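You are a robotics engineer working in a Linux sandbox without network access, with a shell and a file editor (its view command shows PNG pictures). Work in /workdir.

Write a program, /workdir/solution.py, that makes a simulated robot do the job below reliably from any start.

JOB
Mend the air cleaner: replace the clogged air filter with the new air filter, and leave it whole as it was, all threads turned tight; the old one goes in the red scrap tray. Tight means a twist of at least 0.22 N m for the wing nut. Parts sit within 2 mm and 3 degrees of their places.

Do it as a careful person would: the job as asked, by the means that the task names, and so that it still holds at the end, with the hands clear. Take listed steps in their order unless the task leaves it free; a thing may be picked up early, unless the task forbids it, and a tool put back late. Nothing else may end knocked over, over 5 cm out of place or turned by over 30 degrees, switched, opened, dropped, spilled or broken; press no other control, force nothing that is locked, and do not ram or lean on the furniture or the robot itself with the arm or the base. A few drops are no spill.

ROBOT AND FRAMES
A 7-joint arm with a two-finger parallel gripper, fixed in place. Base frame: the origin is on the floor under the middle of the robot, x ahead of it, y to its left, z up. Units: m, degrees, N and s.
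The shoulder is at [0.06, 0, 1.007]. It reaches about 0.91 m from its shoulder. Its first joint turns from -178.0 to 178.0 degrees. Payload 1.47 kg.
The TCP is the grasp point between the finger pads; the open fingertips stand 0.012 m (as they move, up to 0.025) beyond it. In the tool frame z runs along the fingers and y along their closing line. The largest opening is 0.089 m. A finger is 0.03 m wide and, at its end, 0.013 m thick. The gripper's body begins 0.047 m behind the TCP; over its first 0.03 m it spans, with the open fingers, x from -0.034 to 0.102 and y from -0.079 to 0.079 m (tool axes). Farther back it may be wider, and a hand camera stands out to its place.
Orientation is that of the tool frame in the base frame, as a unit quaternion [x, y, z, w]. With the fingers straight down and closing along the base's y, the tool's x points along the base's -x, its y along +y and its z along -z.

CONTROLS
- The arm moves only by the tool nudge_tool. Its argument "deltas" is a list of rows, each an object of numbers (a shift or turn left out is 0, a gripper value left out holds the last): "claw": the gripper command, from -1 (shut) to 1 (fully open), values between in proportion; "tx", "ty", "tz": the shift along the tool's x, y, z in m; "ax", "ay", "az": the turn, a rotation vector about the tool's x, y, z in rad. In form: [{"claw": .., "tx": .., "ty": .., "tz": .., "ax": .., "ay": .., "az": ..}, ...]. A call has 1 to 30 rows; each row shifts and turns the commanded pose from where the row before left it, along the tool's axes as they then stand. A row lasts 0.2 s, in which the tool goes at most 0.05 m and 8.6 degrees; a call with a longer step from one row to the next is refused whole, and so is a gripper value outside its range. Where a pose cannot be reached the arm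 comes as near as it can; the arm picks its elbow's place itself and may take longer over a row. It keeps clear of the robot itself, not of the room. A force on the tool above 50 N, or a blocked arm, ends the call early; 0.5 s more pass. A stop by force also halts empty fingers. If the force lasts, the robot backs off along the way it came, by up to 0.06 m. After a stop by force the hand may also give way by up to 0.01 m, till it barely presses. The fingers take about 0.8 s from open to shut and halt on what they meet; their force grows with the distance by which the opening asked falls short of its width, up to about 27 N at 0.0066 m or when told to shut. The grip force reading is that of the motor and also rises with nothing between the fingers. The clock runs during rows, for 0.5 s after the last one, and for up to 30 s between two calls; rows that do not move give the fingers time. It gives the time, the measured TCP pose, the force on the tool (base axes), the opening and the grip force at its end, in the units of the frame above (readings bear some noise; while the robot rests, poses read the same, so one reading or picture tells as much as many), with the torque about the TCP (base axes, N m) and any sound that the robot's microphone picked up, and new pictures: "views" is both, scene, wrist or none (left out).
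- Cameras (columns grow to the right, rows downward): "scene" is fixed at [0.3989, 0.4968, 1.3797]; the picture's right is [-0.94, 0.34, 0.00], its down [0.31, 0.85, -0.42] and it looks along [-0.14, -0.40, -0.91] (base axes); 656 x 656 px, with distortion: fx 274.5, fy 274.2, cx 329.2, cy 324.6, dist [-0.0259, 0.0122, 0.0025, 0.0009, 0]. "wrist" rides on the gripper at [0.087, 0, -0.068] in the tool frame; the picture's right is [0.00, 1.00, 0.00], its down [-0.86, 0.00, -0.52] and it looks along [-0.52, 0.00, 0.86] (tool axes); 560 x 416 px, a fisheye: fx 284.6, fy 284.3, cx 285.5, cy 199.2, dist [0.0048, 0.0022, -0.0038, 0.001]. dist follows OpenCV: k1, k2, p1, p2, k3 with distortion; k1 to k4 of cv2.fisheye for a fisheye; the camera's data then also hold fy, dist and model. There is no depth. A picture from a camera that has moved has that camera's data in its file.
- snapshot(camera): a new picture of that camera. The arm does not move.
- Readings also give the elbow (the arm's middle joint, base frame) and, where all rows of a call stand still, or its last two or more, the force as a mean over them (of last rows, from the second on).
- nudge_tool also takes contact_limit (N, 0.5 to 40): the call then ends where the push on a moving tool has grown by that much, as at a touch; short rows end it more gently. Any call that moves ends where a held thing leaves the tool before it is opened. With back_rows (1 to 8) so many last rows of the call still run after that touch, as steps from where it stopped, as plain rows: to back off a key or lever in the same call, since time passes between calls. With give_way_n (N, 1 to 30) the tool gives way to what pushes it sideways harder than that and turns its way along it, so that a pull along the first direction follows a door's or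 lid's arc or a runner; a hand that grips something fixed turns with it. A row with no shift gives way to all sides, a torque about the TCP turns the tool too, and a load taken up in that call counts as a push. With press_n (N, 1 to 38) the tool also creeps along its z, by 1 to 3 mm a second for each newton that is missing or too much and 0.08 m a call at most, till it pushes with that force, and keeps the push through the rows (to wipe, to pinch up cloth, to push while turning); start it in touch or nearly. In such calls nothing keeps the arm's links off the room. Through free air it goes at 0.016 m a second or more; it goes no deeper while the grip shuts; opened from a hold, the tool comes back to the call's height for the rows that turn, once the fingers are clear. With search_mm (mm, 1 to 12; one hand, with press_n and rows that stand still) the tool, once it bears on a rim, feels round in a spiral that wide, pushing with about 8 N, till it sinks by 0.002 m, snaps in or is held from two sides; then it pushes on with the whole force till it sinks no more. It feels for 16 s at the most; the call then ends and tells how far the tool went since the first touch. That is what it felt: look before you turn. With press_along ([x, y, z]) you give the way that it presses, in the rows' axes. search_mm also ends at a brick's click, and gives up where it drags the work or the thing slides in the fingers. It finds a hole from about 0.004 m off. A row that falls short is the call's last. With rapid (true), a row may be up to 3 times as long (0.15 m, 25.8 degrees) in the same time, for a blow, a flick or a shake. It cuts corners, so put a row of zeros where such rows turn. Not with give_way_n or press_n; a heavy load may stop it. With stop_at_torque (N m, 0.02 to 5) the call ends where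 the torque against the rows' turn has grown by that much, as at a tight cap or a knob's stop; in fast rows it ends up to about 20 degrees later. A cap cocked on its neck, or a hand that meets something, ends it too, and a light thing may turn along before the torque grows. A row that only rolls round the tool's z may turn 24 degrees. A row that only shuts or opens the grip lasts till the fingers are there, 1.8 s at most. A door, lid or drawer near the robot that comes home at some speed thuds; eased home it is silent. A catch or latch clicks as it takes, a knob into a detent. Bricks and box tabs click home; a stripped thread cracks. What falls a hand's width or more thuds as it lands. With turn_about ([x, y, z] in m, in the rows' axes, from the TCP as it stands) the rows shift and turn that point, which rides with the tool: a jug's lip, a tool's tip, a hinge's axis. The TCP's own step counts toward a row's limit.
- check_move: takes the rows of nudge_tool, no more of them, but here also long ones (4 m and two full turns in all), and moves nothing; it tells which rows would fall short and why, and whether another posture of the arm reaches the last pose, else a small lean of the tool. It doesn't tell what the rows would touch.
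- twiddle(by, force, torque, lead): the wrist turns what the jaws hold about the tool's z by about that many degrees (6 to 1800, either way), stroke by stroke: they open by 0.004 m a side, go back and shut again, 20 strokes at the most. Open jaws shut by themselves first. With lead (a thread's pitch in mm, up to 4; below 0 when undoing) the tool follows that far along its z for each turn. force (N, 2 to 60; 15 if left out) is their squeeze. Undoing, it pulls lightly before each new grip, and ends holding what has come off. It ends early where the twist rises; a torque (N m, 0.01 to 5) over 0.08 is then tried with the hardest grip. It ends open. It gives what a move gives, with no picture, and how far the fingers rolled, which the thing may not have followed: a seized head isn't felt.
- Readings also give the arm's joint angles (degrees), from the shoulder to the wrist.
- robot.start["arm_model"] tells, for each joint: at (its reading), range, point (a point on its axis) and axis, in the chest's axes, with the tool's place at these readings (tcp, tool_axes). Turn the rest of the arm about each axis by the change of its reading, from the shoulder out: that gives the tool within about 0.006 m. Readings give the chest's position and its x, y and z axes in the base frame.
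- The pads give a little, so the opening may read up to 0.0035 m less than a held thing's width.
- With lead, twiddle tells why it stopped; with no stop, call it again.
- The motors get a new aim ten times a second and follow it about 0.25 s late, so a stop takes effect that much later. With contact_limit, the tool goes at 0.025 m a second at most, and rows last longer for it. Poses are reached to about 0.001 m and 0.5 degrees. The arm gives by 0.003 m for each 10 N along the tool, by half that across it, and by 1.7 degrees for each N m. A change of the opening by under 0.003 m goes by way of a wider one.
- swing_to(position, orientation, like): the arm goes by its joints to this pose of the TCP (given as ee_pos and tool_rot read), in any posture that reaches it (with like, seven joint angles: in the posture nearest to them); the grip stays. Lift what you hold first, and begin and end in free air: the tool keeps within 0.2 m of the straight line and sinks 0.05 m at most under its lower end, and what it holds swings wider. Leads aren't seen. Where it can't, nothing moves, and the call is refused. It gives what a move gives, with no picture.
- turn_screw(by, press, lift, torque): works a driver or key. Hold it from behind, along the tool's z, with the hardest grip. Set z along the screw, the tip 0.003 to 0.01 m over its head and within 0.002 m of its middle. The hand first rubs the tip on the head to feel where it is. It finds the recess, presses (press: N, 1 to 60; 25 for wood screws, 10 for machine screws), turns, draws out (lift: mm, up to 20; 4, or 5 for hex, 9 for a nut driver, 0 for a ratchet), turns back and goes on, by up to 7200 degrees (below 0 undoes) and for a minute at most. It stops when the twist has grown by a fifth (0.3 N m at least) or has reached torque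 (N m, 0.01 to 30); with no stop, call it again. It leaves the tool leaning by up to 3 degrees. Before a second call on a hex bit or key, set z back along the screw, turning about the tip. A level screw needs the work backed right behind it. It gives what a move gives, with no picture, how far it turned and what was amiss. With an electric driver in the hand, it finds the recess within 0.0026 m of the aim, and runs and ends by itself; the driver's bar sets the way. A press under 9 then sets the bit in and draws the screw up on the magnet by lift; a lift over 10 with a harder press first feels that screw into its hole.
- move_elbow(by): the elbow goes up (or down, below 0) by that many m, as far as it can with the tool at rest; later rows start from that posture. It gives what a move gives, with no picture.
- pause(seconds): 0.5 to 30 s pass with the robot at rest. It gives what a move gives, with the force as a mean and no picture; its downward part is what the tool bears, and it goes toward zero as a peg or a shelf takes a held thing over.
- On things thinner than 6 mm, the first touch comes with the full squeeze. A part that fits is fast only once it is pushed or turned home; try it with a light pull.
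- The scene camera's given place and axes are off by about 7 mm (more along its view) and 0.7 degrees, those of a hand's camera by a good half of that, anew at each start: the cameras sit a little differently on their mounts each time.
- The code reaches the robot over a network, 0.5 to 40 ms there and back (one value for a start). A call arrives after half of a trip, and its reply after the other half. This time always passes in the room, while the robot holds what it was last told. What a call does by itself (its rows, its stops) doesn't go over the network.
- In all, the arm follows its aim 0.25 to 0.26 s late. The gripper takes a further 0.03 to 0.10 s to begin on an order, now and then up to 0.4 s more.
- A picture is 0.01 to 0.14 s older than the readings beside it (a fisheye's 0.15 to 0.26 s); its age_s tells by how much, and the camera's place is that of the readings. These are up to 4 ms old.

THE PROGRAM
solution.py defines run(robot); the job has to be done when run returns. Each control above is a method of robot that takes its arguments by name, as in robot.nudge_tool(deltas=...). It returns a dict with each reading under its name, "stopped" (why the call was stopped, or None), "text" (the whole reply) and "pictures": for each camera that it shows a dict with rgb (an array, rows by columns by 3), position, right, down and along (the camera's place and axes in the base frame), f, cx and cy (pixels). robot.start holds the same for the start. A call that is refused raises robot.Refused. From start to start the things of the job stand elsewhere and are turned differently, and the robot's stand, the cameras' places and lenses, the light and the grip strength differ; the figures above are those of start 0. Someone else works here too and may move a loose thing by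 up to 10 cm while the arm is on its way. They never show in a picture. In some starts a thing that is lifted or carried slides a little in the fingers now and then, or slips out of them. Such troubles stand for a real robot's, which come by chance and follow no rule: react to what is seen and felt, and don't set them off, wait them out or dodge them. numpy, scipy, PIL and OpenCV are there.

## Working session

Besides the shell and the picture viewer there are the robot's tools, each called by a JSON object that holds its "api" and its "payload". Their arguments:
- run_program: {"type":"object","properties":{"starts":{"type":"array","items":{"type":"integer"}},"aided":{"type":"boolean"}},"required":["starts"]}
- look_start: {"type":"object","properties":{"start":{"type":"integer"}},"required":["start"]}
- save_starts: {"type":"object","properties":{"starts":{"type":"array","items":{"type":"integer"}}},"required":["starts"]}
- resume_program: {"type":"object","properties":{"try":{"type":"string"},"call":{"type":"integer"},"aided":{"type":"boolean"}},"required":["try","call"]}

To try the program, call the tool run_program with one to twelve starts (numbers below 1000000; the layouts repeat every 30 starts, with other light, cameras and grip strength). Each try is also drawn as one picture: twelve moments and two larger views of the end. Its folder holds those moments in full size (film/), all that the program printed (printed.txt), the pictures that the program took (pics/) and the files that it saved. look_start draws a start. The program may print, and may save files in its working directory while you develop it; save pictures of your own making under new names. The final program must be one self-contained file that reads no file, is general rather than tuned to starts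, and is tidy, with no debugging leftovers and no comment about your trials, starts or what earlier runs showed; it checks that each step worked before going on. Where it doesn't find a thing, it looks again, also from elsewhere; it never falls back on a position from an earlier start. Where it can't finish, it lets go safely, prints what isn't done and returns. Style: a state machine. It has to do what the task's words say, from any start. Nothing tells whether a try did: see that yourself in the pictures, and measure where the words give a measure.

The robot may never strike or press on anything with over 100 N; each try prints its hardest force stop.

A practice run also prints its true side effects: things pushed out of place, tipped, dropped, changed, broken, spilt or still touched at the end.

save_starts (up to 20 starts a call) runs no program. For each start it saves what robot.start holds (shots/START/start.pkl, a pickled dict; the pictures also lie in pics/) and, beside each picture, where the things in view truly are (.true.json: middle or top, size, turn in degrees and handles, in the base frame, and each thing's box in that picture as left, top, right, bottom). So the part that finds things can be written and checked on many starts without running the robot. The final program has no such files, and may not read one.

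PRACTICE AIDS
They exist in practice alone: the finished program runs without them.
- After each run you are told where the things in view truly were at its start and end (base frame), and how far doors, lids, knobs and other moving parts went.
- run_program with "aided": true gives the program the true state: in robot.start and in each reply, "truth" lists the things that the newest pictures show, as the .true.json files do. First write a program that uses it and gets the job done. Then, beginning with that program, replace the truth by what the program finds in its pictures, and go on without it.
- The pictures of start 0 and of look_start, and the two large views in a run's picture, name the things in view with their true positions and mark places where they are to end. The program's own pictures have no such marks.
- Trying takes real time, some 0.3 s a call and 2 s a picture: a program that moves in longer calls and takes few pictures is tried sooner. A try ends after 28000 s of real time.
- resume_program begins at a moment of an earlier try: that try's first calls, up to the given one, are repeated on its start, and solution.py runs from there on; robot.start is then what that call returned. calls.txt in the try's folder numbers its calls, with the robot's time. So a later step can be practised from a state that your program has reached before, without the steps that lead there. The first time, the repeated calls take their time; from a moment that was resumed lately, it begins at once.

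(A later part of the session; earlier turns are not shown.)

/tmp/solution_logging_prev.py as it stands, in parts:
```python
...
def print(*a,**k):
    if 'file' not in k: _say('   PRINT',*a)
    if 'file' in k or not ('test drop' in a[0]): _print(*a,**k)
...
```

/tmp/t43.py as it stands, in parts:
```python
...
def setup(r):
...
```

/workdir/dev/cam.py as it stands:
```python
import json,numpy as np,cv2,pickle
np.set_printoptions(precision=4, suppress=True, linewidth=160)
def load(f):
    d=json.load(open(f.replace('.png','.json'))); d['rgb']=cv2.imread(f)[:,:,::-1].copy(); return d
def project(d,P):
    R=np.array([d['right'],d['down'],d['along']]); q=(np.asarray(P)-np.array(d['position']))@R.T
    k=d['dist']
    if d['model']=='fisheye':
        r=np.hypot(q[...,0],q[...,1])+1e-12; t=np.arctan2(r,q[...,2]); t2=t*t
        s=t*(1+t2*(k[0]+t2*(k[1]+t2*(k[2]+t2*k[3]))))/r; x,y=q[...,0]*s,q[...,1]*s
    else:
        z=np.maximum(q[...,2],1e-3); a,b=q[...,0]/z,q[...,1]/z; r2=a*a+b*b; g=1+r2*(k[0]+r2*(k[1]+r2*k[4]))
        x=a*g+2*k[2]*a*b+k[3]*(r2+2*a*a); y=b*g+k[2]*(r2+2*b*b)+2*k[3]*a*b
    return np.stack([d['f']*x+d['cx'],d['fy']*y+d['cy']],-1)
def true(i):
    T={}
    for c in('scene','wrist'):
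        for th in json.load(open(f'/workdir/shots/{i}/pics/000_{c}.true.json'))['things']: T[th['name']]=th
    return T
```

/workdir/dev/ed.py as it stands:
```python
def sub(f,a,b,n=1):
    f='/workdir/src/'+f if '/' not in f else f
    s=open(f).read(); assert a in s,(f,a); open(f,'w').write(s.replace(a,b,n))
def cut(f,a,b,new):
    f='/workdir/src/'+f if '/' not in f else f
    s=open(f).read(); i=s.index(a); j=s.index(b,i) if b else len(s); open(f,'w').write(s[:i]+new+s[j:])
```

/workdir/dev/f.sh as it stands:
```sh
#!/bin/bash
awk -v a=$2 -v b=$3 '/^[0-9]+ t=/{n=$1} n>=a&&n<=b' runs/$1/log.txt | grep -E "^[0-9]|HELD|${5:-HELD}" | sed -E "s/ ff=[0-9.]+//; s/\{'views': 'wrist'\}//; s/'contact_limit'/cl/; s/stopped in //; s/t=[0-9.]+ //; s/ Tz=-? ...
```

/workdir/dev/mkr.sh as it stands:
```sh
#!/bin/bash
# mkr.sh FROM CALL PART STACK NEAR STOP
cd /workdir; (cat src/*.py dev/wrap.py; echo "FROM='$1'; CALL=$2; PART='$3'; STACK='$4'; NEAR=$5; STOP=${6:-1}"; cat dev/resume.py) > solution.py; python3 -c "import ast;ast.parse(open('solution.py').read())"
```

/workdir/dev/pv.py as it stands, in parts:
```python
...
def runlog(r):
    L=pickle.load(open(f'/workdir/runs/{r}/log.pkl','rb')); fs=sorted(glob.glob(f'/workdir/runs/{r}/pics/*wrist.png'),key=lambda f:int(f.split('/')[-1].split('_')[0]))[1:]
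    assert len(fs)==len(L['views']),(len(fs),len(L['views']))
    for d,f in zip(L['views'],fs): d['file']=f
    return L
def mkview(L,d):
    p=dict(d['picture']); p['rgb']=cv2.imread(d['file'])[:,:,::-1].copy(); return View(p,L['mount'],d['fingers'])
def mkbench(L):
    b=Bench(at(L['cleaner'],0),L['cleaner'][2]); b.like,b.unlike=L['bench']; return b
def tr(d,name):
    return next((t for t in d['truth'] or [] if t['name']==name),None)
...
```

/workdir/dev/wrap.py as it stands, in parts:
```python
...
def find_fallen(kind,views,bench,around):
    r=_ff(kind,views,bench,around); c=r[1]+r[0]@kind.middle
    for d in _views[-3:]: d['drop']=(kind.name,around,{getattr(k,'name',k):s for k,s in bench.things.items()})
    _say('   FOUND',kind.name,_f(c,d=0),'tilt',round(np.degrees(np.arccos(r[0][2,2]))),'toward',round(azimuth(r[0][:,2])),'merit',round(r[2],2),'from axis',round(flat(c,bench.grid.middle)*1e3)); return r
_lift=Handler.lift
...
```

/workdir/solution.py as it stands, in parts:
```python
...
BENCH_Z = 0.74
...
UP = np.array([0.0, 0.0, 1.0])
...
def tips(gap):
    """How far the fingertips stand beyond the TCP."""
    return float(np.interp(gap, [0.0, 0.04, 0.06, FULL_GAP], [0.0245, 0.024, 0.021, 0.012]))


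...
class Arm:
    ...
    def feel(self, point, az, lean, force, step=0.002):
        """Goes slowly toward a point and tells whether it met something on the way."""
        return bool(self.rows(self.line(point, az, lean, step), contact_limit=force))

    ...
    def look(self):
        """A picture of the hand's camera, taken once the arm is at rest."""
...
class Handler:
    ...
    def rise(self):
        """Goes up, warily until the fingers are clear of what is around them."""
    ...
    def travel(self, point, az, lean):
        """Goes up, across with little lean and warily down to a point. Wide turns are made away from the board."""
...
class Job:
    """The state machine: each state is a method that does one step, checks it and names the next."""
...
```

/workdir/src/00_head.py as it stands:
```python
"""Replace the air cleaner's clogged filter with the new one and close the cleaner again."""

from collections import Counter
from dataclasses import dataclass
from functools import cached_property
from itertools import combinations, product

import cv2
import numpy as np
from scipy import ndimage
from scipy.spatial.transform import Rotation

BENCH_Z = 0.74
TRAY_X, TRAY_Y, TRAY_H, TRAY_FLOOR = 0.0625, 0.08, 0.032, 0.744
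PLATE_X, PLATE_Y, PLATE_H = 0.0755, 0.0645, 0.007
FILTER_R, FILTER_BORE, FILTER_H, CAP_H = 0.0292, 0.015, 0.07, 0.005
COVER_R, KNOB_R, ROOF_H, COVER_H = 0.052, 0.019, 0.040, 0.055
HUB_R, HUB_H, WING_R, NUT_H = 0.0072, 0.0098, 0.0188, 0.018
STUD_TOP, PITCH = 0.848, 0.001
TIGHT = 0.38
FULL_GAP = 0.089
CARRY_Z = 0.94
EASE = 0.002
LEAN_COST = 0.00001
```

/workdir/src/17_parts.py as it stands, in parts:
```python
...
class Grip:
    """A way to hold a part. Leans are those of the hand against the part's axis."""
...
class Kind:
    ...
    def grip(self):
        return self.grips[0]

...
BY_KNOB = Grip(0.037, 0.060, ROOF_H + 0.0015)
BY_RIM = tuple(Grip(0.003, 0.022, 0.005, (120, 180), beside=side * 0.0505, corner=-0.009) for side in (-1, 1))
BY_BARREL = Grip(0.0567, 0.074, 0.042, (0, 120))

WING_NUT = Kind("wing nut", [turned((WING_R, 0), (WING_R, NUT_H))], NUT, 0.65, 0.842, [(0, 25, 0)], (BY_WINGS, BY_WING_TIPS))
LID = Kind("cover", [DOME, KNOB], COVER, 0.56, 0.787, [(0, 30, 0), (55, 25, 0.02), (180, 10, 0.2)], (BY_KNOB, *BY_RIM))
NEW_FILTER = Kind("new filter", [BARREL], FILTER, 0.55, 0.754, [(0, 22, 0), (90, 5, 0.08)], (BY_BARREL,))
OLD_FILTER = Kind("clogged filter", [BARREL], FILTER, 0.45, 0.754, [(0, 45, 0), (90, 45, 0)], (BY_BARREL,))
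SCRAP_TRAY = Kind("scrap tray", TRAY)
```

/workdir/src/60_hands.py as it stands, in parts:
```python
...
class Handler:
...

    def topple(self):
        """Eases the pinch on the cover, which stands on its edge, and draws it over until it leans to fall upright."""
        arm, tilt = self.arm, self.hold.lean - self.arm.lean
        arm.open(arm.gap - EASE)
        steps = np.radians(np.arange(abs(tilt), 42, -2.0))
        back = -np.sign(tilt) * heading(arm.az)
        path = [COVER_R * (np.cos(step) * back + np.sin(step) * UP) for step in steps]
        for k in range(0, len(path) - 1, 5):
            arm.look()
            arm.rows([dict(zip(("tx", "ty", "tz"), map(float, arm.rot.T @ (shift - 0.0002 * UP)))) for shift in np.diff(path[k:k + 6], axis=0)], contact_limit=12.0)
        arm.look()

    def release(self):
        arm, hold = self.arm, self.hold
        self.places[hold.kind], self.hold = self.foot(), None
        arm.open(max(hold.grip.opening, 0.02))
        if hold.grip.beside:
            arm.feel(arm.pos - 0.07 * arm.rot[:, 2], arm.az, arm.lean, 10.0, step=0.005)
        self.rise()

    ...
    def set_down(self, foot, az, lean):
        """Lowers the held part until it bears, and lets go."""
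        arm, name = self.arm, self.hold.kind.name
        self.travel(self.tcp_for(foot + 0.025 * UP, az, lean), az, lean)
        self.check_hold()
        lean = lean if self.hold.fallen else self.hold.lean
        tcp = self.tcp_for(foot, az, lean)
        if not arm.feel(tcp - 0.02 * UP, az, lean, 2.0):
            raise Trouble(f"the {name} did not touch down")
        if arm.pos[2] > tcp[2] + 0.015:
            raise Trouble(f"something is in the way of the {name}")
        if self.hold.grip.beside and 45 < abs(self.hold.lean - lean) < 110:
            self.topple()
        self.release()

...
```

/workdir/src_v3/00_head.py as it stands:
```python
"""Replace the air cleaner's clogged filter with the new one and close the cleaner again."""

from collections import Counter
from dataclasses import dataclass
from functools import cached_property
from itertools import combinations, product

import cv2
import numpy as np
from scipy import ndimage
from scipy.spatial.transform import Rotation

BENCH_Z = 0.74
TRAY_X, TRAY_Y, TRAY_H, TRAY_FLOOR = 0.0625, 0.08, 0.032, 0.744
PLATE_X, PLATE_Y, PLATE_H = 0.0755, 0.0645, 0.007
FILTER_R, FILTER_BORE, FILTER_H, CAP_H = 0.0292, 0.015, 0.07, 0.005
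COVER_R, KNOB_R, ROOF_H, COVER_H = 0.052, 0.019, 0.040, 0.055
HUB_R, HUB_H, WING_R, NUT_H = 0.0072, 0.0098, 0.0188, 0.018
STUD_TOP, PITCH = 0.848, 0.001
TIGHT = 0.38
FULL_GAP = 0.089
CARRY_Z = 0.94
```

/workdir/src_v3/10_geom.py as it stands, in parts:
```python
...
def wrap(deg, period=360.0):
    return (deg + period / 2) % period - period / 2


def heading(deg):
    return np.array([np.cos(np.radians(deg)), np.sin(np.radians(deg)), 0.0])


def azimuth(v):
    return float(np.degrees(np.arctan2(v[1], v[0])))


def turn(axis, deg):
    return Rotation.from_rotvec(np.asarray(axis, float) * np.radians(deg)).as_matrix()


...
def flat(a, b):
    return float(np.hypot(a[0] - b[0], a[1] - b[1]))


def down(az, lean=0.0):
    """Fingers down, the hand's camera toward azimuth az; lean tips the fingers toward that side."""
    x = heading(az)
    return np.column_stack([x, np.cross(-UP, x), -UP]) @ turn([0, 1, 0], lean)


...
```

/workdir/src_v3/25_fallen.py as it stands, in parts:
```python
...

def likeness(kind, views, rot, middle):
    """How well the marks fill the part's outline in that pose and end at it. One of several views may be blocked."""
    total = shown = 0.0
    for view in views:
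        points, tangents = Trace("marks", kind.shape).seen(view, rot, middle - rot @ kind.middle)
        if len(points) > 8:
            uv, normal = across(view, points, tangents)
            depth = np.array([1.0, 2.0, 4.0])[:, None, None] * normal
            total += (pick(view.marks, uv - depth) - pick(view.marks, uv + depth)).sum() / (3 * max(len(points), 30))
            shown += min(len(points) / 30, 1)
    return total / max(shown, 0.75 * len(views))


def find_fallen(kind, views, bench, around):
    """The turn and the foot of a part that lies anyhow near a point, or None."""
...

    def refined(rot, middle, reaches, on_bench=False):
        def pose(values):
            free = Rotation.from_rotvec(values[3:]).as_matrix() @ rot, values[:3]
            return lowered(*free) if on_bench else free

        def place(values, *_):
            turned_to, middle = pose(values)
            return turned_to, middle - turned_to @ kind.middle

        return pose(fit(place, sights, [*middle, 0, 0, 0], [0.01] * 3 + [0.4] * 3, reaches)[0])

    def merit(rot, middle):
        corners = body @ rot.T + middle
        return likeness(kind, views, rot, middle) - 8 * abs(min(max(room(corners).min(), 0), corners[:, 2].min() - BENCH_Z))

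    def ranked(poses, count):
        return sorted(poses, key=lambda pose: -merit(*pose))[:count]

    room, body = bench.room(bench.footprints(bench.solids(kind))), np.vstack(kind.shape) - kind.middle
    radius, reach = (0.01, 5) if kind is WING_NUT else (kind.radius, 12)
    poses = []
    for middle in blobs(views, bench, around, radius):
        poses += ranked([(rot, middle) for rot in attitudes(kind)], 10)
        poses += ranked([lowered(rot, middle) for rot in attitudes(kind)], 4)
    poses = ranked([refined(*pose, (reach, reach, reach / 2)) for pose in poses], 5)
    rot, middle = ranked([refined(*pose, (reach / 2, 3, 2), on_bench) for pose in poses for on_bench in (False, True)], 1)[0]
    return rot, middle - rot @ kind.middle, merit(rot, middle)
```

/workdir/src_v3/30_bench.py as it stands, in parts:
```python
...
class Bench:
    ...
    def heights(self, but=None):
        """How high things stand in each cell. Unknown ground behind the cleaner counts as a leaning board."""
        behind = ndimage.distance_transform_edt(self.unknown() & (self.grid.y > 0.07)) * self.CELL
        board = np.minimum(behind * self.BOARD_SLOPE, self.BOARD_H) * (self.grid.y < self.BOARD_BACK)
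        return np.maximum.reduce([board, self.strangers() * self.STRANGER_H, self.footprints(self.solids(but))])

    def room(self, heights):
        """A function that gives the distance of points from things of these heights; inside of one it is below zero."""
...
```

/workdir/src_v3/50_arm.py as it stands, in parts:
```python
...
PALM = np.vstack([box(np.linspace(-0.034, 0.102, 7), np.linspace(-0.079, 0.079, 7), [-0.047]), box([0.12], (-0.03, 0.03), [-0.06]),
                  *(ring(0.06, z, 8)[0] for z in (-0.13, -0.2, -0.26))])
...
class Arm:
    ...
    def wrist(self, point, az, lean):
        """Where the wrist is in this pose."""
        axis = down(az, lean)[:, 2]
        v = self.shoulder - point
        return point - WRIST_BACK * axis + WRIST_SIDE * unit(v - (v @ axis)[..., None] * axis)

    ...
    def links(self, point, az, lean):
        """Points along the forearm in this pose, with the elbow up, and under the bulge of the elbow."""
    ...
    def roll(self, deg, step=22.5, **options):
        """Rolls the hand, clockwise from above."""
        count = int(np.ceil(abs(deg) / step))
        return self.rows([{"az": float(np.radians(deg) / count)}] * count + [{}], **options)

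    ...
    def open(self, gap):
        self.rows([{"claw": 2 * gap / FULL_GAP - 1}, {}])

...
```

```bash
cd /workdir && cat > /tmp/e5.py <<'EOF'
exec(open('/workdir/dev/ed.py').read())
sub('25_fallen.py','def refined(rot, middle, reaches, on_bench=False):','def refined(rot, middle, reaches, on_bench=False, tilting=0.4):')
sub('25_fallen.py','[0.01] * 3 + [0.4] * 3, reaches)','[0.01] * 3 + [tilting, tilting, 0.4], reaches)')
sub('25_fallen.py','''    rot, middle = ranked([refined(*pose, (reach / 2, 3, 2), on_bench) for pose in poses for on_bench in (False, True)], 1)[0]
''','''    free = ranked([refined(*pose, (reach / 2, 3, 2), on_bench) for pose in poses for on_bench in (False, True)], 1)[0]
    level = refined(squared(free[0]), free[1], (reach / 2, 3, 2), True, tilting=0.0)
    rot, middle = level if merit(*level) > merit(*free) - 0.05 else free
    find_fallen.dbg = (merit(*free), merit(*level), np.degrees(np.arccos(free[0][2, 2])))
''')
sub('25_fallen.py','''def likeness(''','''def squared(rot):
    """The nearest turn that leaves a part's axis plumb or level."""
    tilt = np.degrees(np.arccos(np.clip(rot[2, 2], -1, 1)))
    return turn(heading(azimuth(rot[:, 2]) + 90), -wrap(tilt, 90)) @ rot


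def likeness(''')
EOF
python3 /tmp/e5.py; cat > /tmp/t32.py <<'EOF'
exec(open('/workdir/dev/pv.py').read())
from multiprocessing import Pool
K={'wing nut':WING_NUT,'cover':LID,'new filter':NEW_FILTER,'clogged filter':OLD_FILTER}
N={'wing nut':'wing nut','cover':'air cleaner cover','new filter':'new air filter','clogged filter':'clogged air filter'}
def one(r):
    r=r[5:]; out=[]
    if not any('drop' in d for d in pickle.load(open(f'/workdir/runs/{r}/log.pkl','rb'))['views']): return
    try: L=runlog(r)
    except AssertionError:
        L=pickle.load(open(f'/workdir/runs/{r}/log.pkl','rb')); fs=sorted(glob.glob(f'/workdir/runs/{r}/pics/*wrist.png'),key=lambda f:int(f.split('/')[-1].split('_')[0]))[-len(L['views']):]
        for d,f in zip(L['views'],fs): d['file']=f
    ds=[d for d in L['views'] if 'drop' in d]
    for k in range(0,min(len(ds),15),3):
        name,around,things=ds[k]['drop']; kind=K[name]
        t=next((tr(d,N[name]) for d in ds[k:k+3][::-1] if tr(d,N[name])),None)
        if not t or flat(t['centre'],around)>0.1 or t['centre'][2]<.7: continue
        b=mkbench(L); b.things={ {x.name:x for x in (WING_NUT,LID,NEW_FILTER,OLD_FILTER,SCRAP_TRAY)}.get(n,n):s for n,s in things.items()}
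        rot,foot,q=find_fallen(kind,[mkview(L,d) for d in ds[k:k+3]],b,around); c=foot+rot@kind.middle; g=getattr(find_fallen,'dbg',(0,0,0))
        print(r[-2:],name[:4],'e',round(np.linalg.norm(c-t['centre'])*1e3),'t',t['tilt'],round(g[2]),round(np.degrees(np.arccos(rot[2,2]))),'q',round(g[0],2),round(g[1],2),end=' | ',flush=True)
with Pool(2) as P: P.map(one,sys.argv[1:],1)
EOF
time python3 /tmp/t32.py runs/01[678]_* runs/02[23578]_*
```

```text
68 cove e 1 t 0 1 0 q 0.77 0.77 | 61 wing e 0 t 0 3 0 q 0.81 0.82 | 72 clog e 1 t 0 3 3 q 0.75 0.59 | 71 wing e 1 t 0 0 0 q 0.7 0.7 | 73 clog e 3 t 67 67 67 q 0.57 0.22 | 73 clog e 4 t 67 65 65 q 0.57 0.3 | 71 wing e 1 t 123 122 122 q 0.81 0.72 | 73 clog e 1 t 90 92 92 q 0.84 0.76 | 71 wing e 1 t 90 96 90 q 0.88 0.87 | 73 wing e 1 t 123 120 90 q 0.81 0.77 | 74 clog e 1 t 0 0 0 q 0.83 0.83 | 74 clog e 1 t 0 0 0 q 0.86 0.84 | 71 wing e 2 t 90 95 90 q 0.87 0.87 | 74 clog e 2 t 0 0 0 q 0.88 0.79 | 80 cove e 1 t 0 2 2 q 0.63 0.28 | 71 wing e 0 t 0 3 0 q 0.67 0.68 | 80 cove e 1 t 0 1 0 q 0.82 0.81 | 74 cove e 1 t 5 4 4 q 0.55 0.24 | 92 clog e 7 t 0 15 15 q 0.6 0.44 | 93 cove e 1 t 180 175 180 q 0.67 0.67 | 93 cove e 1 t 180 177 180 q 0.77 0.76 | 93 cove e 1 t 180 179 180 q 0.78 0.77 | 93 cove e 1 t 180 177 180 q 0.72 0.72 | 93 cove e 26 t 180 33 33 q 0.57 -0.04 | /tmp/t32.py:19: RuntimeWarning: invalid value encountered in arccos
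  print(r[-2:],name[:4],'e',round(np.linalg.norm(c-t['centre'])*1e3),'t',t['tilt'],round(g[2]),round(np.degrees(np.arccos(rot[2,2]))),'q',round(g[0],2),round(g[1],2),end=' | ',flush=True)
multiprocessing.pool.RemoteTraceback: 
"""
Traceback (most recent call last):
  File "/tmp/t32.py", line 18, in one
    rot,foot,q=find_fallen(kind,[mkview(L,d) for d in ds[k:k+3]],b,around); c=foot+rot@kind.middle; g=getattr(find_fallen,'dbg',(0,0,0))
                                 ~~~~~~^^^^^
  File "<string>", line 30, in mkview
KeyError: 'file'
"""

The above exception was the direct cause of the following exception:

Traceback (most recent call last):
  File "/tmp/t32.py", line 20, in <module>
    with Pool(2) as P: P.map(one,sys.argv[1:],1)
                       ~~~~~^^^^^^^^^^^^^^^^^^^^
KeyError: 'file'

real	1m56.193s
user	3m18.069s
sys	0m4.910s
```

```bash
cd /workdir && cat > /tmp/e6.py <<'EOF'
exec(open('/workdir/dev/ed.py').read())
sub('25_fallen.py','''    rot, middle = level if merit(*level) > merit(*free) - 0.05 else free
    find_fallen.dbg = (merit(*free), merit(*level), np.degrees(np.arccos(free[0][2, 2])))
''','''    rot, middle = level if level[0][:, 2] @ free[0][:, 2] > 0.94 and merit(*level) > merit(*free) - 0.05 else free
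''')
sub('/workdir/dev/wrap.py',"np.arccos(r[0][2,2])","np.arccos(np.clip(r[0][2,2],-1,1))")
EOF
python3 /tmp/e6.py; dev/mkr.sh 025_start93 151 LID '(OLD_FILTER,)' '[0.505,0.536,0.87]' 1; cat > dev/top.sh <<'EOF'
#!/bin/bash
cd /workdir; dev/ev.sh $1 110 | grep -E "FOUND|RESCUE|LETGO|PRINT"; grep -A${2:-36} "set_down/feel" runs/$1/log.txt | sed -E 's/t=[0-9.]+ .*set_down.//; s/Tz.*q7=-?[0-9]+//; s/\{.contact_limit.: [0-9.]+\}//; s/air cleaner //' | grep -vE "look|rise|tray|filter|nut" | cut -c1-140
EOF
chmod +x dev/top.sh
```

```text
(no output)
```

{"api": "resume_program", "payload": {"try": "025_start93", "call": 151, "aided": true}}

```text
start 93: the program ran to its end; ended at 310 s after 20 calls; force stops 0; side effects: none; picture: runs/029_start93/film.png
truly, at the start (base frame, m): new air filter middle [0.373, 0.597, 0.775], turned 151.0 degrees; air cleaner cover middle [0.23, 0.615, 0.814], turned 180.0 degrees; wing nut middle [0.23, 0.615, 0.851], turned 180.0 degrees; scrap top [0.03, 0.621, 0.744], turned 168.0 degrees; air cleaner leaflet middle [0.23, 0.374, 0.873], turned 180.0 degrees
truly, at the end (base frame, m): new air filter middle [0.374, 0.599, 0.775], turned 151.0 degrees; air cleaner cover middle [0.491, 0.461, 0.767], turned -172.0 degrees; scrap top [0.03, 0.621, 0.744], turned 168.0 degrees; short socket wrench middle [0.62, 0.55, 0.807], turned -90.0 degrees; oil plunger middle [0.594, 0.68, 0.756], turned 180.0 degrees; rotor screw middle [0.632, 0.68, 0.755], turned 180.0 degrees; rotor screw middle [0.668, 0.68, 0.755], turned 180.0 degrees; rotor screw middle [0.704, 0.68, 0.755], turned 180.0 degrees; air cleaner leaflet middle [0.23, 0.374, 0.873], turned 180.0 degrees; oil filter leaflet middle [0.82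, 0.374, 0.873], turned 180.0 degrees
recover: the cover is not in the fingers
The air cleaner is mended.
```

```bash
cd /workdir && dev/top.sh 029_start93
```

```text
159 FOUND cover [480 489 768] tilt 180 toward 129 merit 0.65 from axis 280
166 RESCUE cover grip 2 against -125 lean 55 gap 0.1
167 PRINT recover: the cover is not in the fingers
171 PRINT The air cleaner is mended.
```

```bash
cd /workdir && dev/f.sh 029_start93 160 171 150 TRUE | sed 's/_rec2.recover.//'; ls runs/029_start93/film runs/029_start93/pics | head -40 | tr '\n' ' '
```

```text
160 rescue/open 2 p=[474.7 572.8 965.6] az=-21.0 L=30.0 gap=21.7 F=[0.1 0.1 0.1] q3=-15 q7=86 
161 rescue/travel/go/go 4 p=[438.7 558.2 940.4] az=-20.8 L=34.8 gap=21.7 F=[-0.1 -0.3 -0.1] q3=-17 q7=94 
162 rescue/travel/go/go 5 p=[435.7 560.8 940.4] az=-20.8 L=55.2 gap=21.7 F=[-0.1 0.7 0.2] q3=-25 q7=106 
163 rescue/travel/feel 20 {cl: 5.0} p=[437.5 561.0 844.6] az=-20.8 L=55.2 gap=21.7 F=[-0.5 0.5 -0.6] q3=-24 q7=113 
164 rescue/settle 3 p=[436.6 559.3 844.4] az=-20.8 L=55.2 gap=21.7 F=[-0.1 0.0 0.0] q3=-24 q7=114 
165 rescue/feel 22 {cl: 2.0} p=[485.5 542.9 807.5] az=-20.7 L=54.8 gap=21.7 F=[1.2 0.4 0.7] q3=-25 q7=114 STOP row 22: touch
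166 rescue/shut 3 p=[485.5 542.9 807.5] az=-20.7 L=54.8 gap=0.1 F=[0.0 0.1 0.4] q3=-25 q7=114 
167 rescue/lift/rise/feel 6 {cl: 12.0} p=[483.7 542.0 833.5] az=-20.7 L=54.6 gap=0.1 F=[1.0 0.3 0.5] q3=-25 q7=112 
168 let_go/withdraw/open 2 p=[483.7 542.0 833.6] az=-20.7 L=54.6 gap=14.8 F=[0.0 -0.1 0.2] q3=-25 q7=112 
169 let_go/withdraw/rise/feel 6 {cl: 12.0} p=[483.3 542.3 857.9] az=-20.8 L=54.6 gap=14.8 F=[0.1 -0.5 -0.3] q3=-25 q7=110 
170 let_go/withdraw/rise/go/go 5 p=[484.0 542.5 940.1] az=-20.7 L=54.6 gap=14.8 F=[-0.1 -0.2 0.4] q3=-25 q7=104 
171 _rec2/look 1 p=[484.1 542.4 939.8] az=-20.7 L=54.6 gap=14.8 F=[0.2 -0.2 -0.0] q3=-25 q7=104 
 TRUE air cleaner cover [491 461 767] yaw -172.0 tilt 180
runs/029_start93/film: 00_259s.png 01_259s.png 02_273s.png 03_273s.png 04_273s.png 05_288s.png 06_288s.png 07_305s.png 08_305s.png 09_305s.png 10_310s.png 11_310s.png  runs/029_start93/pics: 189_wrist.json 189_wrist.png 191_wrist.json 191_wrist.png 194_wrist.json 194_wrist.png 208_wrist.json 208_wrist.png 
```

```bash
cd /workdir && cat > /tmp/e7.py <<'EOF'
exec(open('/workdir/dev/ed.py').read())
sub('17_parts.py','Grip(0.003, 0.022, 0.005, (120, 180), beside=side * 0.0505','Grip(0.006, 0.034, 0.005, (130, 180), beside=side * 0.05')
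EOF
python3 /tmp/e7.py; dev/mkr.sh 025_start93 151 LID '(OLD_FILTER,)' '[0.505,0.536,0.87]' 2
```

```text
(no output)
```

{"api": "resume_program", "payload": {"try": "025_start93", "call": 151, "aided": true}}

```text
start 93: the program ran to its end; ended at 366 s after 40 calls; force stops 0; side effects: none; picture: runs/030_start93/film.png
truly, at the start (base frame, m): new air filter middle [0.373, 0.597, 0.775], turned 151.0 degrees; air cleaner cover middle [0.23, 0.615, 0.814], turned 180.0 degrees; wing nut middle [0.23, 0.615, 0.851], turned 180.0 degrees; scrap top [0.03, 0.621, 0.744], turned 168.0 degrees; air cleaner leaflet middle [0.23, 0.374, 0.873], turned 180.0 degrees
truly, at the end (base frame, m): new air filter middle [0.374, 0.599, 0.775], turned 151.0 degrees; air cleaner cover middle [0.579, 0.617, 0.772], turned 69.0 degrees; wing nut middle [0.122, 0.544, 0.749], turned 0.0 degrees; clogged air filter middle [0.23, 0.615, 0.789], turned 180.0 degrees; scrap top [0.03, 0.621, 0.744], turned 168.0 degrees; short socket wrench middle [0.62, 0.55, 0.807], turned -90.0 degrees; oil plunger middle [0.594, 0.68, 0.756], turned 180.0 degrees; rotor screw middle [0.632, 0.68, 0.755], turned 180.0 degrees; rotor screw middle [0.668, 0.68, 0.755], turned 180.0 degrees; rotor screw middle [0.704, 0.68, 0.755], turned 180.0 degrees; air cleaner leaflet middle [0.23, 0.374, 0.873], turned 180.0 degrees; oil filter leaflet middle [0.82, 0.374, 0.873], turned 180.0 degrees
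recover: a part slipped out of the fingers
recover: the hand cannot get at the cover
The air cleaner is mended.
```

```bash
cd /workdir && dev/top.sh 030_start93 30
```

```text
159 FOUND cover [480 490 768] tilt 180 toward 112 merit 0.64 from axis 280
167 RESCUE cover grip 1 against 155 lean -25 gap 9.6
174 PRINT recover: a part slipped out of the fingers
183 FOUND cover [579 614 773] tilt 148 toward -63 merit 0.63 from axis 349
189 FOUND cover [569 632 796] tilt 45 toward 118 merit 0.52 from axis 340
189 PRINT recover: the hand cannot get at the cover
191 PRINT The air cleaner is mended.
```

```bash
cd /workdir && dev/f.sh 030_start93 166 175 170 "TRUE air" | sed 's/_rec2.recover.//'; ls runs/030_start93/pics | grep png | tr '\n' ' '; python3 - <<'EOF'
import cv2,glob,numpy as np
fs=sorted(glob.glob('/workdir/runs/030_start93/pics/*wrist.png'))
cv2.imwrite('/tmp/m.png',np.hstack([cv2.imread(fs[k]) for k in (3,8)]))
EOF
```

```text
166 rescue/feel 22 {cl: 2.0} p=[509.8 528.7 812.3] az=141.6 L=-25.0 gap=33.9 F=[0.3 0.4 -0.1] q3=10 q7=-71 
167 rescue/shut 3 p=[509.8 528.7 812.4] az=141.6 L=-25.0 gap=9.6 F=[-0.1 0.2 0.3] q3=10 q7=-71 
168 rescue/lift/rise/feel 6 {cl: 12.0} p=[509.4 529.1 838.1] az=141.7 L=-24.9 gap=9.6 F=[0.4 -0.3 -1.5] q3=10 q7=-73 
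169 rescue/lift/rise/go/go 7 p=[498.1 516.3 964.1] az=141.6 L=-25.0 gap=9.6 F=[-0.3 -0.2 -0.7] q3=11 q7=-79 
170 rescue/lift/check_hold/look 1 p=[498.2 516.2 963.7] az=141.7 L=-25.0 gap=9.6 F=[0.1 0.1 -0.6] q3=11 q7=-79 
 TRUE air cleaner cover [471 476 921] yaw -147.0 tilt 177
171 park/carry/travel/go/go 4 p=[447.8 543.3 965.0] az=141.6 L=-25.1 gap=9.6 F=[-0.2 -0.2 -0.8] q3=11 q7=-74 
172 park/carry/travel/go/go 25 p=[484.0 590.9 965.9] az=-14.9 L=34.7 gap=8.9 F=[-0.1 -0.2 -0.9] q3=-17 q7=82 
173 park/carry/travel/go/go 4 p=[461.1 538.5 964.4] az=-14.9 L=35.1 gap=6.7 F=[-0.1 -0.1 -0.8] q3=-19 q7=88 
174 park/carry/travel/go/go 6 p=[459.9 539.2 964.4] az=-15.1 L=49.1 gap=0.1 F=[-0.7 1.2 -0.6] q3=-25 q7=99 STOP row 4: the held thing left the tool
175 let_go/withdraw/open 2 p=[462.6 537.6 965.9] az=-15.3 L=49.2 gap=14.9 F=[0.0 -0.3 -0.1] q3=-25 q7=99 
189_wrist.png 191_wrist.png 194_wrist.png 207_wrist.png 217_wrist.png 219_wrist.png 221_wrist.png 224_wrist.png 226_wrist.png 228_wrist.png 231_wrist.png 
```

View /tmp/m.png

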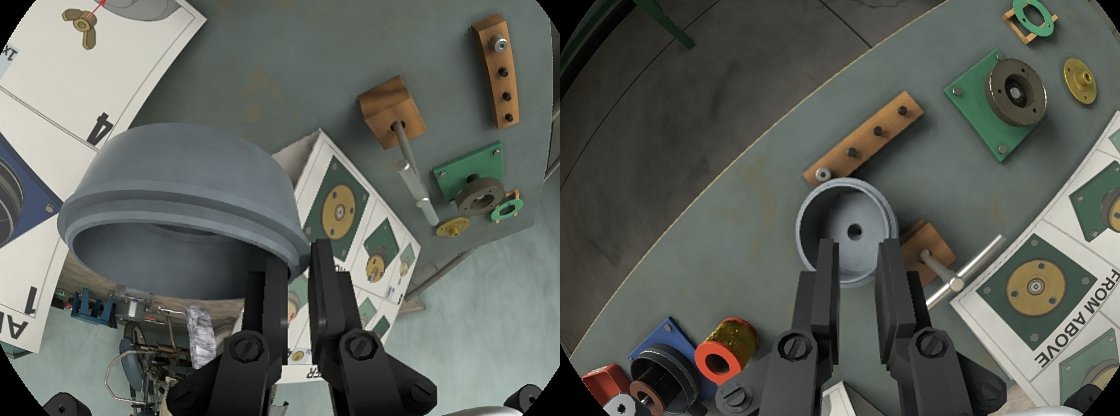

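```bash
cd /workdir && cat > /tmp/e7.py <<'EOF'
exec(open('/workdir/dev/ed.py').read())
sub('17_parts.py','Grip(0.006, 0.034, 0.005, (130, 180)','Grip(0.006, 0.034, 0.013, (130, 180)')
EOF
python3 /tmp/e7.py; dev/mkr.sh 025_start93 151 LID '(OLD_FILTER,)' '[0.505,0.536,0.87]' 1
```

```text
(no output)
```

{"api": "resume_program", "payload": {"try": "025_start93", "call": 151, "aided": true}}

```text
start 93: the program ran to its end; ended at 349 s after 42 calls; force stops 0; side effects: none; picture: runs/031_start93/film.png
truly, at the start (base frame, m): new air filter middle [0.373, 0.597, 0.775], turned 151.0 degrees; air cleaner cover middle [0.23, 0.615, 0.814], turned 180.0 degrees; wing nut middle [0.23, 0.615, 0.851], turned 180.0 degrees; scrap top [0.03, 0.621, 0.744], turned 168.0 degrees; air cleaner leaflet middle [0.23, 0.374, 0.873], turned 180.0 degrees
truly, at the end (base frame, m): new air filter middle [0.373, 0.579, 0.775], turned 132.0 degrees; air cleaner cover middle [0.38, 0.706, 0.767], turned 145.0 degrees; wing nut middle [0.122, 0.544, 0.749], turned 0.0 degrees; clogged air filter middle [0.23, 0.615, 0.789], turned 180.0 degrees; scrap top [0.03, 0.621, 0.744], turned 168.0 degrees; short socket wrench middle [0.62, 0.55, 0.807], turned -90.0 degrees; oil plunger middle [0.594, 0.68, 0.756], turned 180.0 degrees; rotor screw middle [0.632, 0.68, 0.755], turned 180.0 degrees; air cleaner leaflet middle [0.241, 0.335, 0.873], turned 169.0 degrees; oil filter leaflet middle [0.82, 0.374, 0.873], turned 180.0 degrees
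The air cleaner is mended.
```

```bash
cd /workdir && dev/top.sh 031_start93 30; dev/f.sh 031_start93 167 178 170 "TRUE air" | sed 's/_rec2.recover.//' | cut -c1-110
```

```text
159 FOUND cover [480 490 768] tilt 180 toward -69 merit 0.64 from axis 280
166 RESCUE cover grip 2 against -130 lean 50 gap 9.6
188 LETGO lean -51 of -130
193 PRINT The air cleaner is mended.
178 feel 24  p=[475.0 653.7 797.6] az=-75.2 L=-50.3 gap=8.0 ff=27.5 F=[-0.3 1.0 0.1]  STOP stopped in row 17: the force on the tool changed 
179 topple/open 2  p=[475.0 653.6 797.4] az=-75.3 L=-50.4 gap=8.0 ff=4.5 F=[0.2 0.1 -0.0]   
   TRUE cover [416 680 789] yaw -173.0 tilt 98
181 topple 5  p=[477.8 644.7 795.7] az=-75.3 L=-50.5 gap=8.0 ff=4.9 F=[0.8 1.4 1.6]   
   TRUE cover [419 670 789] yaw -169.0 tilt 96
183 topple 5  p=[479.7 637.0 790.6] az=-75.2 L=-50.5 gap=8.8 ff=7.2 F=[-0.9 0.2 2.5]   
   TRUE cover [422 659 792] yaw -153.0 tilt 90
185 topple 5  p=[483.7 630.2 785.8] az=-75.4 L=-50.4 gap=9.8 ff=11.6 F=[-0.6 1.1 4.4]   
   TRUE cover [427 647 794] yaw -126.0 tilt 83
187 topple 3  p=[483.5 626.9 783.8] az=-75.1 L=-50.5 gap=10.2 ff=12.2 F=[0.4 1.1 5.1]   
   TRUE cover [428 641 795] yaw -112.0 tilt 80
   LETGO lean -51 of -130
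189 release/open 2  p=[483.4 626.3 783.6] az=-75.3 L=-50.6 gap=34.0 ff=0.1 F=[0.2 -0.0 0.1]   
190 release/feel 14  p=[495.6 574.2 824.3] az=-75.2 L=-50.2 gap=34.0 ff=0.1 F=[0.5 -0.4 0.4]   
   TRUE cover [380 706 767] yaw 145.0 tilt 180
   PRINT The is mended.
167 rescue/lift/rise/feel 6 {cl: 12.0} p=[490.8 540.4 823.8] az=-24.4 L=49.8 gap=8.3 F=[1.1 0.3 -0.5] q3=-23 q
168 rescue/lift/rise/go/go 7 p=[489.8 540.0 964.0] az=-24.4 L=49.8 gap=8.3 F=[-0.1 -0.1 -0.5] q3=-24 q7=99 
169 rescue/lift/check_hold/look 1 p=[489.8 540.0 963.8] az=-24.2 L=49.7 gap=8.3 F=[0.1 0.0 -0.9] q3=-24 q7=99 
 TRUE air cleaner cover [481 489 928] yaw -175.0 tilt 165
170 park/carry/travel/go/go 4 p=[490.8 540.8 964.1] az=-24.3 L=35.0 gap=8.3 F=[-0.2 0.1 -0.7] q3=-18 q7=90 
171 park/carry/travel/go/go 4 p=[461.9 571.8 963.6] az=-24.3 L=35.1 gap=8.3 F=[-0.2 -0.0 -0.7] q3=-17 q7=92 
172 park/carry/travel/go/go 14 p=[489.6 613.9 966.9] az=-75.1 L=-29.3 gap=8.3 F=[0.3 0.1 -0.4] q3=0 q7=114 
173 park/carry/travel/go/go 4 p=[470.3 645.8 965.1] az=-75.0 L=-30.5 gap=8.3 F=[0.1 0.2 -1.3] q3=0 q7=117 
174 park/carry/travel/go/go 5 p=[478.6 653.2 963.7] az=-75.1 L=-49.8 gap=8.3 F=[0.1 -0.4 -0.7] q3=12 q7=98 
175 park/carry/check_hold/look 1 p=[478.7 653.2 963.8] az=-75.1 L=-49.8 gap=8.3 F=[0.1 -0.2 -0.6] q3=12 q7=98 
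 TRUE air cleaner cover [420 677 957] yaw -164.0 tilt 94
176 park/set_down/travel/feel 28 {cl: 5.0} p=[477.9 657.8 835.1] az=-74.8 L=-50.4 gap=8.0 F=[0.5 0.4 2.9] q3=1
177 park/set_down/check_hold/look 1 p=[475.5 656.7 828.1] az=-74.7 L=-50.1 gap=8.0 F=[0.2 0.3 -0.8] q3=16 q7=8
 TRUE air cleaner cover [417 682 820] yaw -170.0 tilt 97
178 park/set_down/feel 24 {cl: 2.0} p=[475.0 653.7 797.6] az=-75.2 L=-50.3 gap=8.0 F=[-0.3 1.0 0.1] q3=18 q7=8
```

```bash
cd /workdir && cat > /tmp/t44.py <<'EOF'
import numpy as np
prof=[(.018,0),(.020,.015),(.0425,.015),(.048,.022),(.053,.046),(.053,.052),(.05,.055)]
def path(g,under=.008):
    hullp=np.array([(s*r,h) for r,h in prof for s in(-1,1)])
    sec=np.array([(s*np.sqrt(r*r-g*g/4),h) for s in(-1,1) for r,h in (prof[2:] if s<0 else prof[:1:-1])])
    sec=np.vstack([a+(b-a)*np.linspace(0,1,30)[:,None] for a,b in zip(sec,np.roll(sec,-1,0))])
    R=lambda f:np.array([[np.cos(f),np.sin(f)],[-np.sin(f),np.cos(f)]])
    t=np.zeros(2); out=[]; mp=sec[20]
    for d in range(0,141):
        f=np.radians(d); P=hullp@R(f).T+t; k=np.argmin(P[:,1]-1e-6*P[:,0]); 
        S=sec@R(f).T+t; z=(R(f)@mp+t)[1]-under if d<=100 else z
        x=S[S[:,1]>=z][:,0].min()
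        if d%10==0: out.append((d,round(x*1e3),round(z*1e3),round((R(f)@[0,.028]+t)[0]*1e3),round(P[:,1].max()*1e3)))
        f2=np.radians(d+1); k=np.argmin((hullp@R(f2).T)[:,1]); piv=np.array([P[k,0],0]); t=piv-R(f2)@hullp[k]
    return out
for g in (.05,.065): print(g,path(g))
EOF
python3 /tmp/t44.py
```

```text
Traceback (most recent call last):
  File "/tmp/t44.py", line 16, in <module>
    for g in (.05,.065): print(g,path(g))
                                 ~~~~^^^
  File "/tmp/t44.py", line 12, in path
    x=S[S[:,1]>=z][:,0].min()
ValueError: zero-size array to reduction operation minimum which has no identity
```

```bash
cd /workdir && sed -i 's/range(0,141)/range(0,131)/; s/if d<=100 else z/if d<=90 else z-0.0003/' /tmp/t44.py && python3 /tmp/t44.py
```

```text
0.05 [(0, -47, 12, 0, 55), (10, -38, 21, 5, 66), (20, -30, 30, 11, 75), (30, -22, 38, 16, 82), (40, -13, 48, 23, 90), (50, -3, 57, 29, 97), (60, 8, 66, 37, 102), (70, 21, 73, 45, 105), (80, 34, 78, 53, 105), (90, 49, 84, 62, 106), (100, 63, 81, 72, 105), (110, 76, 78, 82, 105), (120, 87, 75, 92, 102), (130, 99, 72, 102, 97)]
0.065 [(0, -42, 12, 0, 55), (10, -33, 20, 5, 66), (20, -25, 28, 11, 75), (30, -17, 35, 16, 82), (40, -8, 44, 23, 90), (50, 2, 53, 29, 97), (60, 12, 61, 37, 102), (70, 23, 67, 45, 105), (80, 36, 72, 53, 105), (90, 49, 78, 62, 106), (100, 62, 75, 72, 105), (110, 73, 72, 82, 105), (120, 84, 69, 92, 102), (130, 94, 66, 102, 97)]
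```

```bash
cd /workdir && cat > /tmp/tip_test.py <<'EOF'

PATH=[(-0.055, 0.012),(-0.044, 0.012),(-0.018,0.038), (0.01, 0.063), (0.03,0.074),(0.049, 0.08), (0.08,0.077),(0.105, 0.072)]
def _test(self):
    arm,h=self.arm,self.hands
    c=np.array([0.481,0.489,BENCH_Z]); way=WAY; az=AZ; gap=GAP
    pts=[c+(x-0.015)*heading(way)+(z+tips(gap))*UP for x,z in PATH]
    arm.open(gap); h.travel(pts[0],az,0); 
    for p in pts[1:]:
        arm.feel(p,az,0,8.0,step=0.004); arm.look()
    h.rise(); arm.look(); return 'done'
Job.recover=_test
EOF
dev/mkr.sh 025_start93 151 LID '(OLD_FILTER,)' '[0.505,0.536,0.87]' 1; (echo "WAY=85;AZ=85;GAP=0.06"; cat /tmp/tip_test.py) >> solution.py
```

```text
(no output)
```

{"api": "resume_program", "payload": {"try": "025_start93", "call": 151, "aided": true}}

```text
start 93: the program ran to its end; ended at 307 s after 23 calls; force stops 0; side effects: none; picture: runs/032_start93/film.png
truly, at the start (base frame, m): new air filter middle [0.373, 0.597, 0.775], turned 151.0 degrees; air cleaner cover middle [0.23, 0.615, 0.814], turned 180.0 degrees; wing nut middle [0.23, 0.615, 0.851], turned 180.0 degrees; scrap top [0.03, 0.621, 0.744], turned 168.0 degrees; air cleaner leaflet middle [0.23, 0.374, 0.873], turned 180.0 degrees
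truly, at the end (base frame, m): new air filter middle [0.374, 0.599, 0.775], turned 151.0 degrees; air cleaner cover middle [0.481, 0.489, 0.767], turned -150.0 degrees; wing nut middle [0.122, 0.544, 0.749], turned 0.0 degrees; clogged air filter middle [0.23, 0.615, 0.789], turned 180.0 degrees; scrap top [0.03, 0.621, 0.744], turned 168.0 degrees; short socket wrench middle [0.62, 0.55, 0.807], turned -90.0 degrees; air cleaner leaflet middle [0.228, 0.369, 0.873], turned 179.0 degrees; oil plunger middle [0.594, 0.68, 0.756], turned 180.0 degrees; oil filter leaflet middle [0.82, 0.374, 0.873], turned 180.0 degrees
recover: something is in the hand's way
recover: something is in the hand's way
recover: something is in the hand's way
recover: something is in the hand's way
Not done: stopped at the step 'recover'. On the cleaner: clogged filter.
```

```bash
cd /workdir && dev/f.sh 032_start93 150 190 130 "TRUE air" | grep -v " look"
```

```text
152 _test/open 2 p=[504.8 535.8 941.5] az=179.8 L=-4.7 gap=60.3 F=[-0.1 0.2 0.0] q3=32 q7=-118 
153 _test/travel/go/go 12 p=[232.3 614.1 938.1] az=179.8 L=-4.7 gap=60.3 F=[-0.3 -0.3 0.0] q3=37 q7=-90 
154 _test/travel/go/go 15 p=[226.7 615.5 942.1] az=85.1 L=-0.1 gap=60.3 F=[-0.1 0.2 -0.2] q3=23 q7=-3 
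155 _test/travel/go/go 13 p=[474.3 419.8 936.3] az=85.2 L=0.2 gap=60.3 F=[0.5 -0.4 0.1] q3=18 q7=-35 
156 _test/travel/feel 30 {cl: 5.0} p=[474.6 418.5 874.4] az=84.7 L=-0.1 gap=60.3 F=[-0.3 0.8 -0.6] q3=17 q7=-33 STOP row 15: touch
157 let_go/withdraw/open 2 p=[474.5 418.4 875.5] az=84.7 L=-0.1 gap=75.4 F=[-0.3 -0.1 0.2] q3=17 q7=-34 
158 let_go/withdraw/rise/feel 6 {cl: 12.0} p=[473.5 418.7 899.1] az=84.7 L=-0.3 gap=75.4 F=[0.7 -0.4 0.4] q3=17 q7=-33 
159 let_go/withdraw/rise/go/go 4 p=[474.9 418.4 940.8] az=84.7 L=0.2 gap=75.4 F=[-0.2 -0.3 -0.0] q3=18 q7=-34 
160 _test/open 2 p=[474.9 418.4 940.8] az=84.7 L=0.2 gap=60.3 F=[0.1 -0.0 0.3] q3=18 q7=-34 
161 _test/travel/feel 30 {cl: 5.0} p=[474.7 418.8 872.3] az=84.7 L=0.1 gap=60.3 F=[-0.6 0.5 0.4] q3=17 q7=-33 STOP row 16: touch
162 let_go/withdraw/open 2 p=[474.6 418.8 872.3] az=84.7 L=0.1 gap=75.2 F=[0.2 -0.1 0.1] q3=17 q7=-33 
163 let_go/withdraw/rise/feel 6 {cl: 12.0} p=[474.8 417.0 897.8] az=84.7 L=0.2 gap=75.2 F=[1.1 0.0 0.1] q3=18 q7=-34 
164 let_go/withdraw/rise/go/go 4 p=[474.6 418.7 939.6] az=84.7 L=0.1 gap=75.2 F=[-0.0 0.1 0.2] q3=18 q7=-34 
165 _test/open 2 p=[474.6 418.7 939.6] az=85.2 L=0.1 gap=60.4 F=[0.2 0.3 -0.1] q3=18 q7=-35 
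166 _test/travel/feel 30 {cl: 5.0} p=[474.2 419.0 869.0] az=84.7 L=-0.2 gap=60.4 F=[0.2 0.2 -0.1] q3=17 q7=-33 STOP row 17: touch
167 let_go/withdraw/open 2 p=[474.0 418.3 869.0] az=84.7 L=-0.2 gap=75.1 F=[0.1 0.1 0.1] q3=17 q7=-33 
168 let_go/withdraw/rise/feel 6 {cl: 12.0} p=[474.0 418.6 894.7] az=84.8 L=-0.0 gap=75.1 F=[0.3 -0.3 0.0] q3=18 q7=-34 
169 let_go/withdraw/rise/go/go 4 p=[472.8 419.5 940.7] az=84.8 L=-0.0 gap=75.1 F=[0.2 -0.3 0.3] q3=19 q7=-34 
170 _test/open 2 p=[472.8 419.5 940.7] az=84.8 L=-0.2 gap=60.6 F=[-0.1 -0.1 0.0] q3=19 q7=-34 
171 _test/travel/feel 30 {cl: 5.0} p=[475.8 418.7 861.8] az=84.8 L=-0.0 gap=60.6 F=[0.0 -0.2 -0.4] q3=18 q7=-33 STOP row 18: touch
172 let_go/withdraw/open 2 p=[475.8 418.4 861.7] az=84.8 L=-0.0 gap=75.3 F=[-0.0 -0.0 0.1] q3=18 q7=-33 
173 let_go/withdraw/rise/feel 6 {cl: 12.0} p=[475.7 418.6 886.5] az=84.8 L=-0.1 gap=75.3 F=[-0.7 -0.7 -0.5] q3=18 q7=-33 
174 let_go/withdraw/rise/go/go 4 p=[473.6 418.4 939.3] az=84.8 L=0.2 gap=75.3 F=[-0.4 -0.0 0.2] q3=19 q7=-34 
```

```bash
cd /workdir && cat > /tmp/e8.py <<'EOF'
exec(open('/workdir/dev/ed.py').read())
cut('60_hands.py','    def topple(self)','    def release(self)','')
sub('60_hands.py','''        if self.hold.grip.beside and 45 < abs(self.hold.lean - lean) < 110:
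            self.topple()
''','')
sub('00_head.py','EASE = 0.002\n','')
sub('17_parts.py','[(0, 30, 0), (55, 25, 0.02), (180, 10, 0.2)]','[(0, 45, 0), (180, 20, 0.2)]')
cut('17_parts.py','BY_RIM = ','BY_BARREL','''BY_RIM = tuple(Grip(0.006, 0.034, bite, leans, beside=side * 0.05, corner=-0.009)
               for side in (-1, 1) for bite, leans in ((0.006, (120, 140)), (0.013, (140, 180))))
''')
EOF
python3 /tmp/e8.py; cat > /tmp/t45.py <<'EOF'
exec(open('/tmp/t43.py').read().split("if __name__")[0])
h=setup('runs/025_start93'); a=h.arm; room=h.bench.room(h.bench.heights())
# true board
def board(p):
    y=np.linspace(.374+.0965,.374-.0965,60); z=np.linspace(.74,1.005,60); B=np.array([(x,b,c) for x in np.linspace(.02,.44,85) for b,c in zip(y,z)])
    return np.linalg.norm(p[:,None]-B,axis=2).min(1)
for p,az,l in (((.4779,.6578,.8351),-74.8,-50.4),((.475,.6537,.7976),-75,-50.3),((.3605,.7363,.8274),15,70),((.4856,.5429,.8075),-20.7,55),((.4155,.6263,.802),-165,-30),((.4379,.4739,.8154),99.5,-20),((.4746,.4185,.8744),85,0)):
    p=np.array(p); k=a.links(p,az,l); P=p+PALM@down(az,l).T
    print(az,l,'model',(room(k)*1e3).round(),'true',(board(k)*1e3).round(),'palm',round(room(P).min()*1e3),round(board(P).min()*1e3))
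EOF
python3 /tmp/t45.py
```

```text
-74.8 -50.4 model [101.  96. 105. 104.  96.  86.  83.  83. 103.] true [115.  99.  86.  73.  60.  60.  78. 100. 123.] palm 12 83
-75 -50.3 model [74. 64. 76. 83. 82. 74. 67. 70. 96.] true [ 92.  79.  68.  57.  46.  41.  59.  87. 116.] palm 11 66
15 70 model [ 93. 121. 141. 115.  88.  61.  34.   7.  26.] true [208. 188. 167. 146. 126. 105.  84.  17.  46.] palm 16 189
-20.7 55 model [130. 137. 114.  91.  69.  56.  70.  67.  70.] true [184. 167. 151. 134. 118. 101.  90.  75.  88.] palm 23 55
-165 -30 model [161. 138. 115.  92.  80.  78.  78.  81. 101.] true [193. 176. 159. 142. 125. 114. 117. 116. 118.] palm 4 71
99.5 -20 model [188. 164. 139. 107.  84.  78.  78.  89. 116.] true [215. 193. 171. 150. 135. 129. 133. 129. 133.] palm 15 57
85 0 model [173. 149. 128. 107.  91.  89. 104. 146. 146.] true [145. 144. 149. 162. 179. 201. 225. 242. 226.] palm 20 40
```

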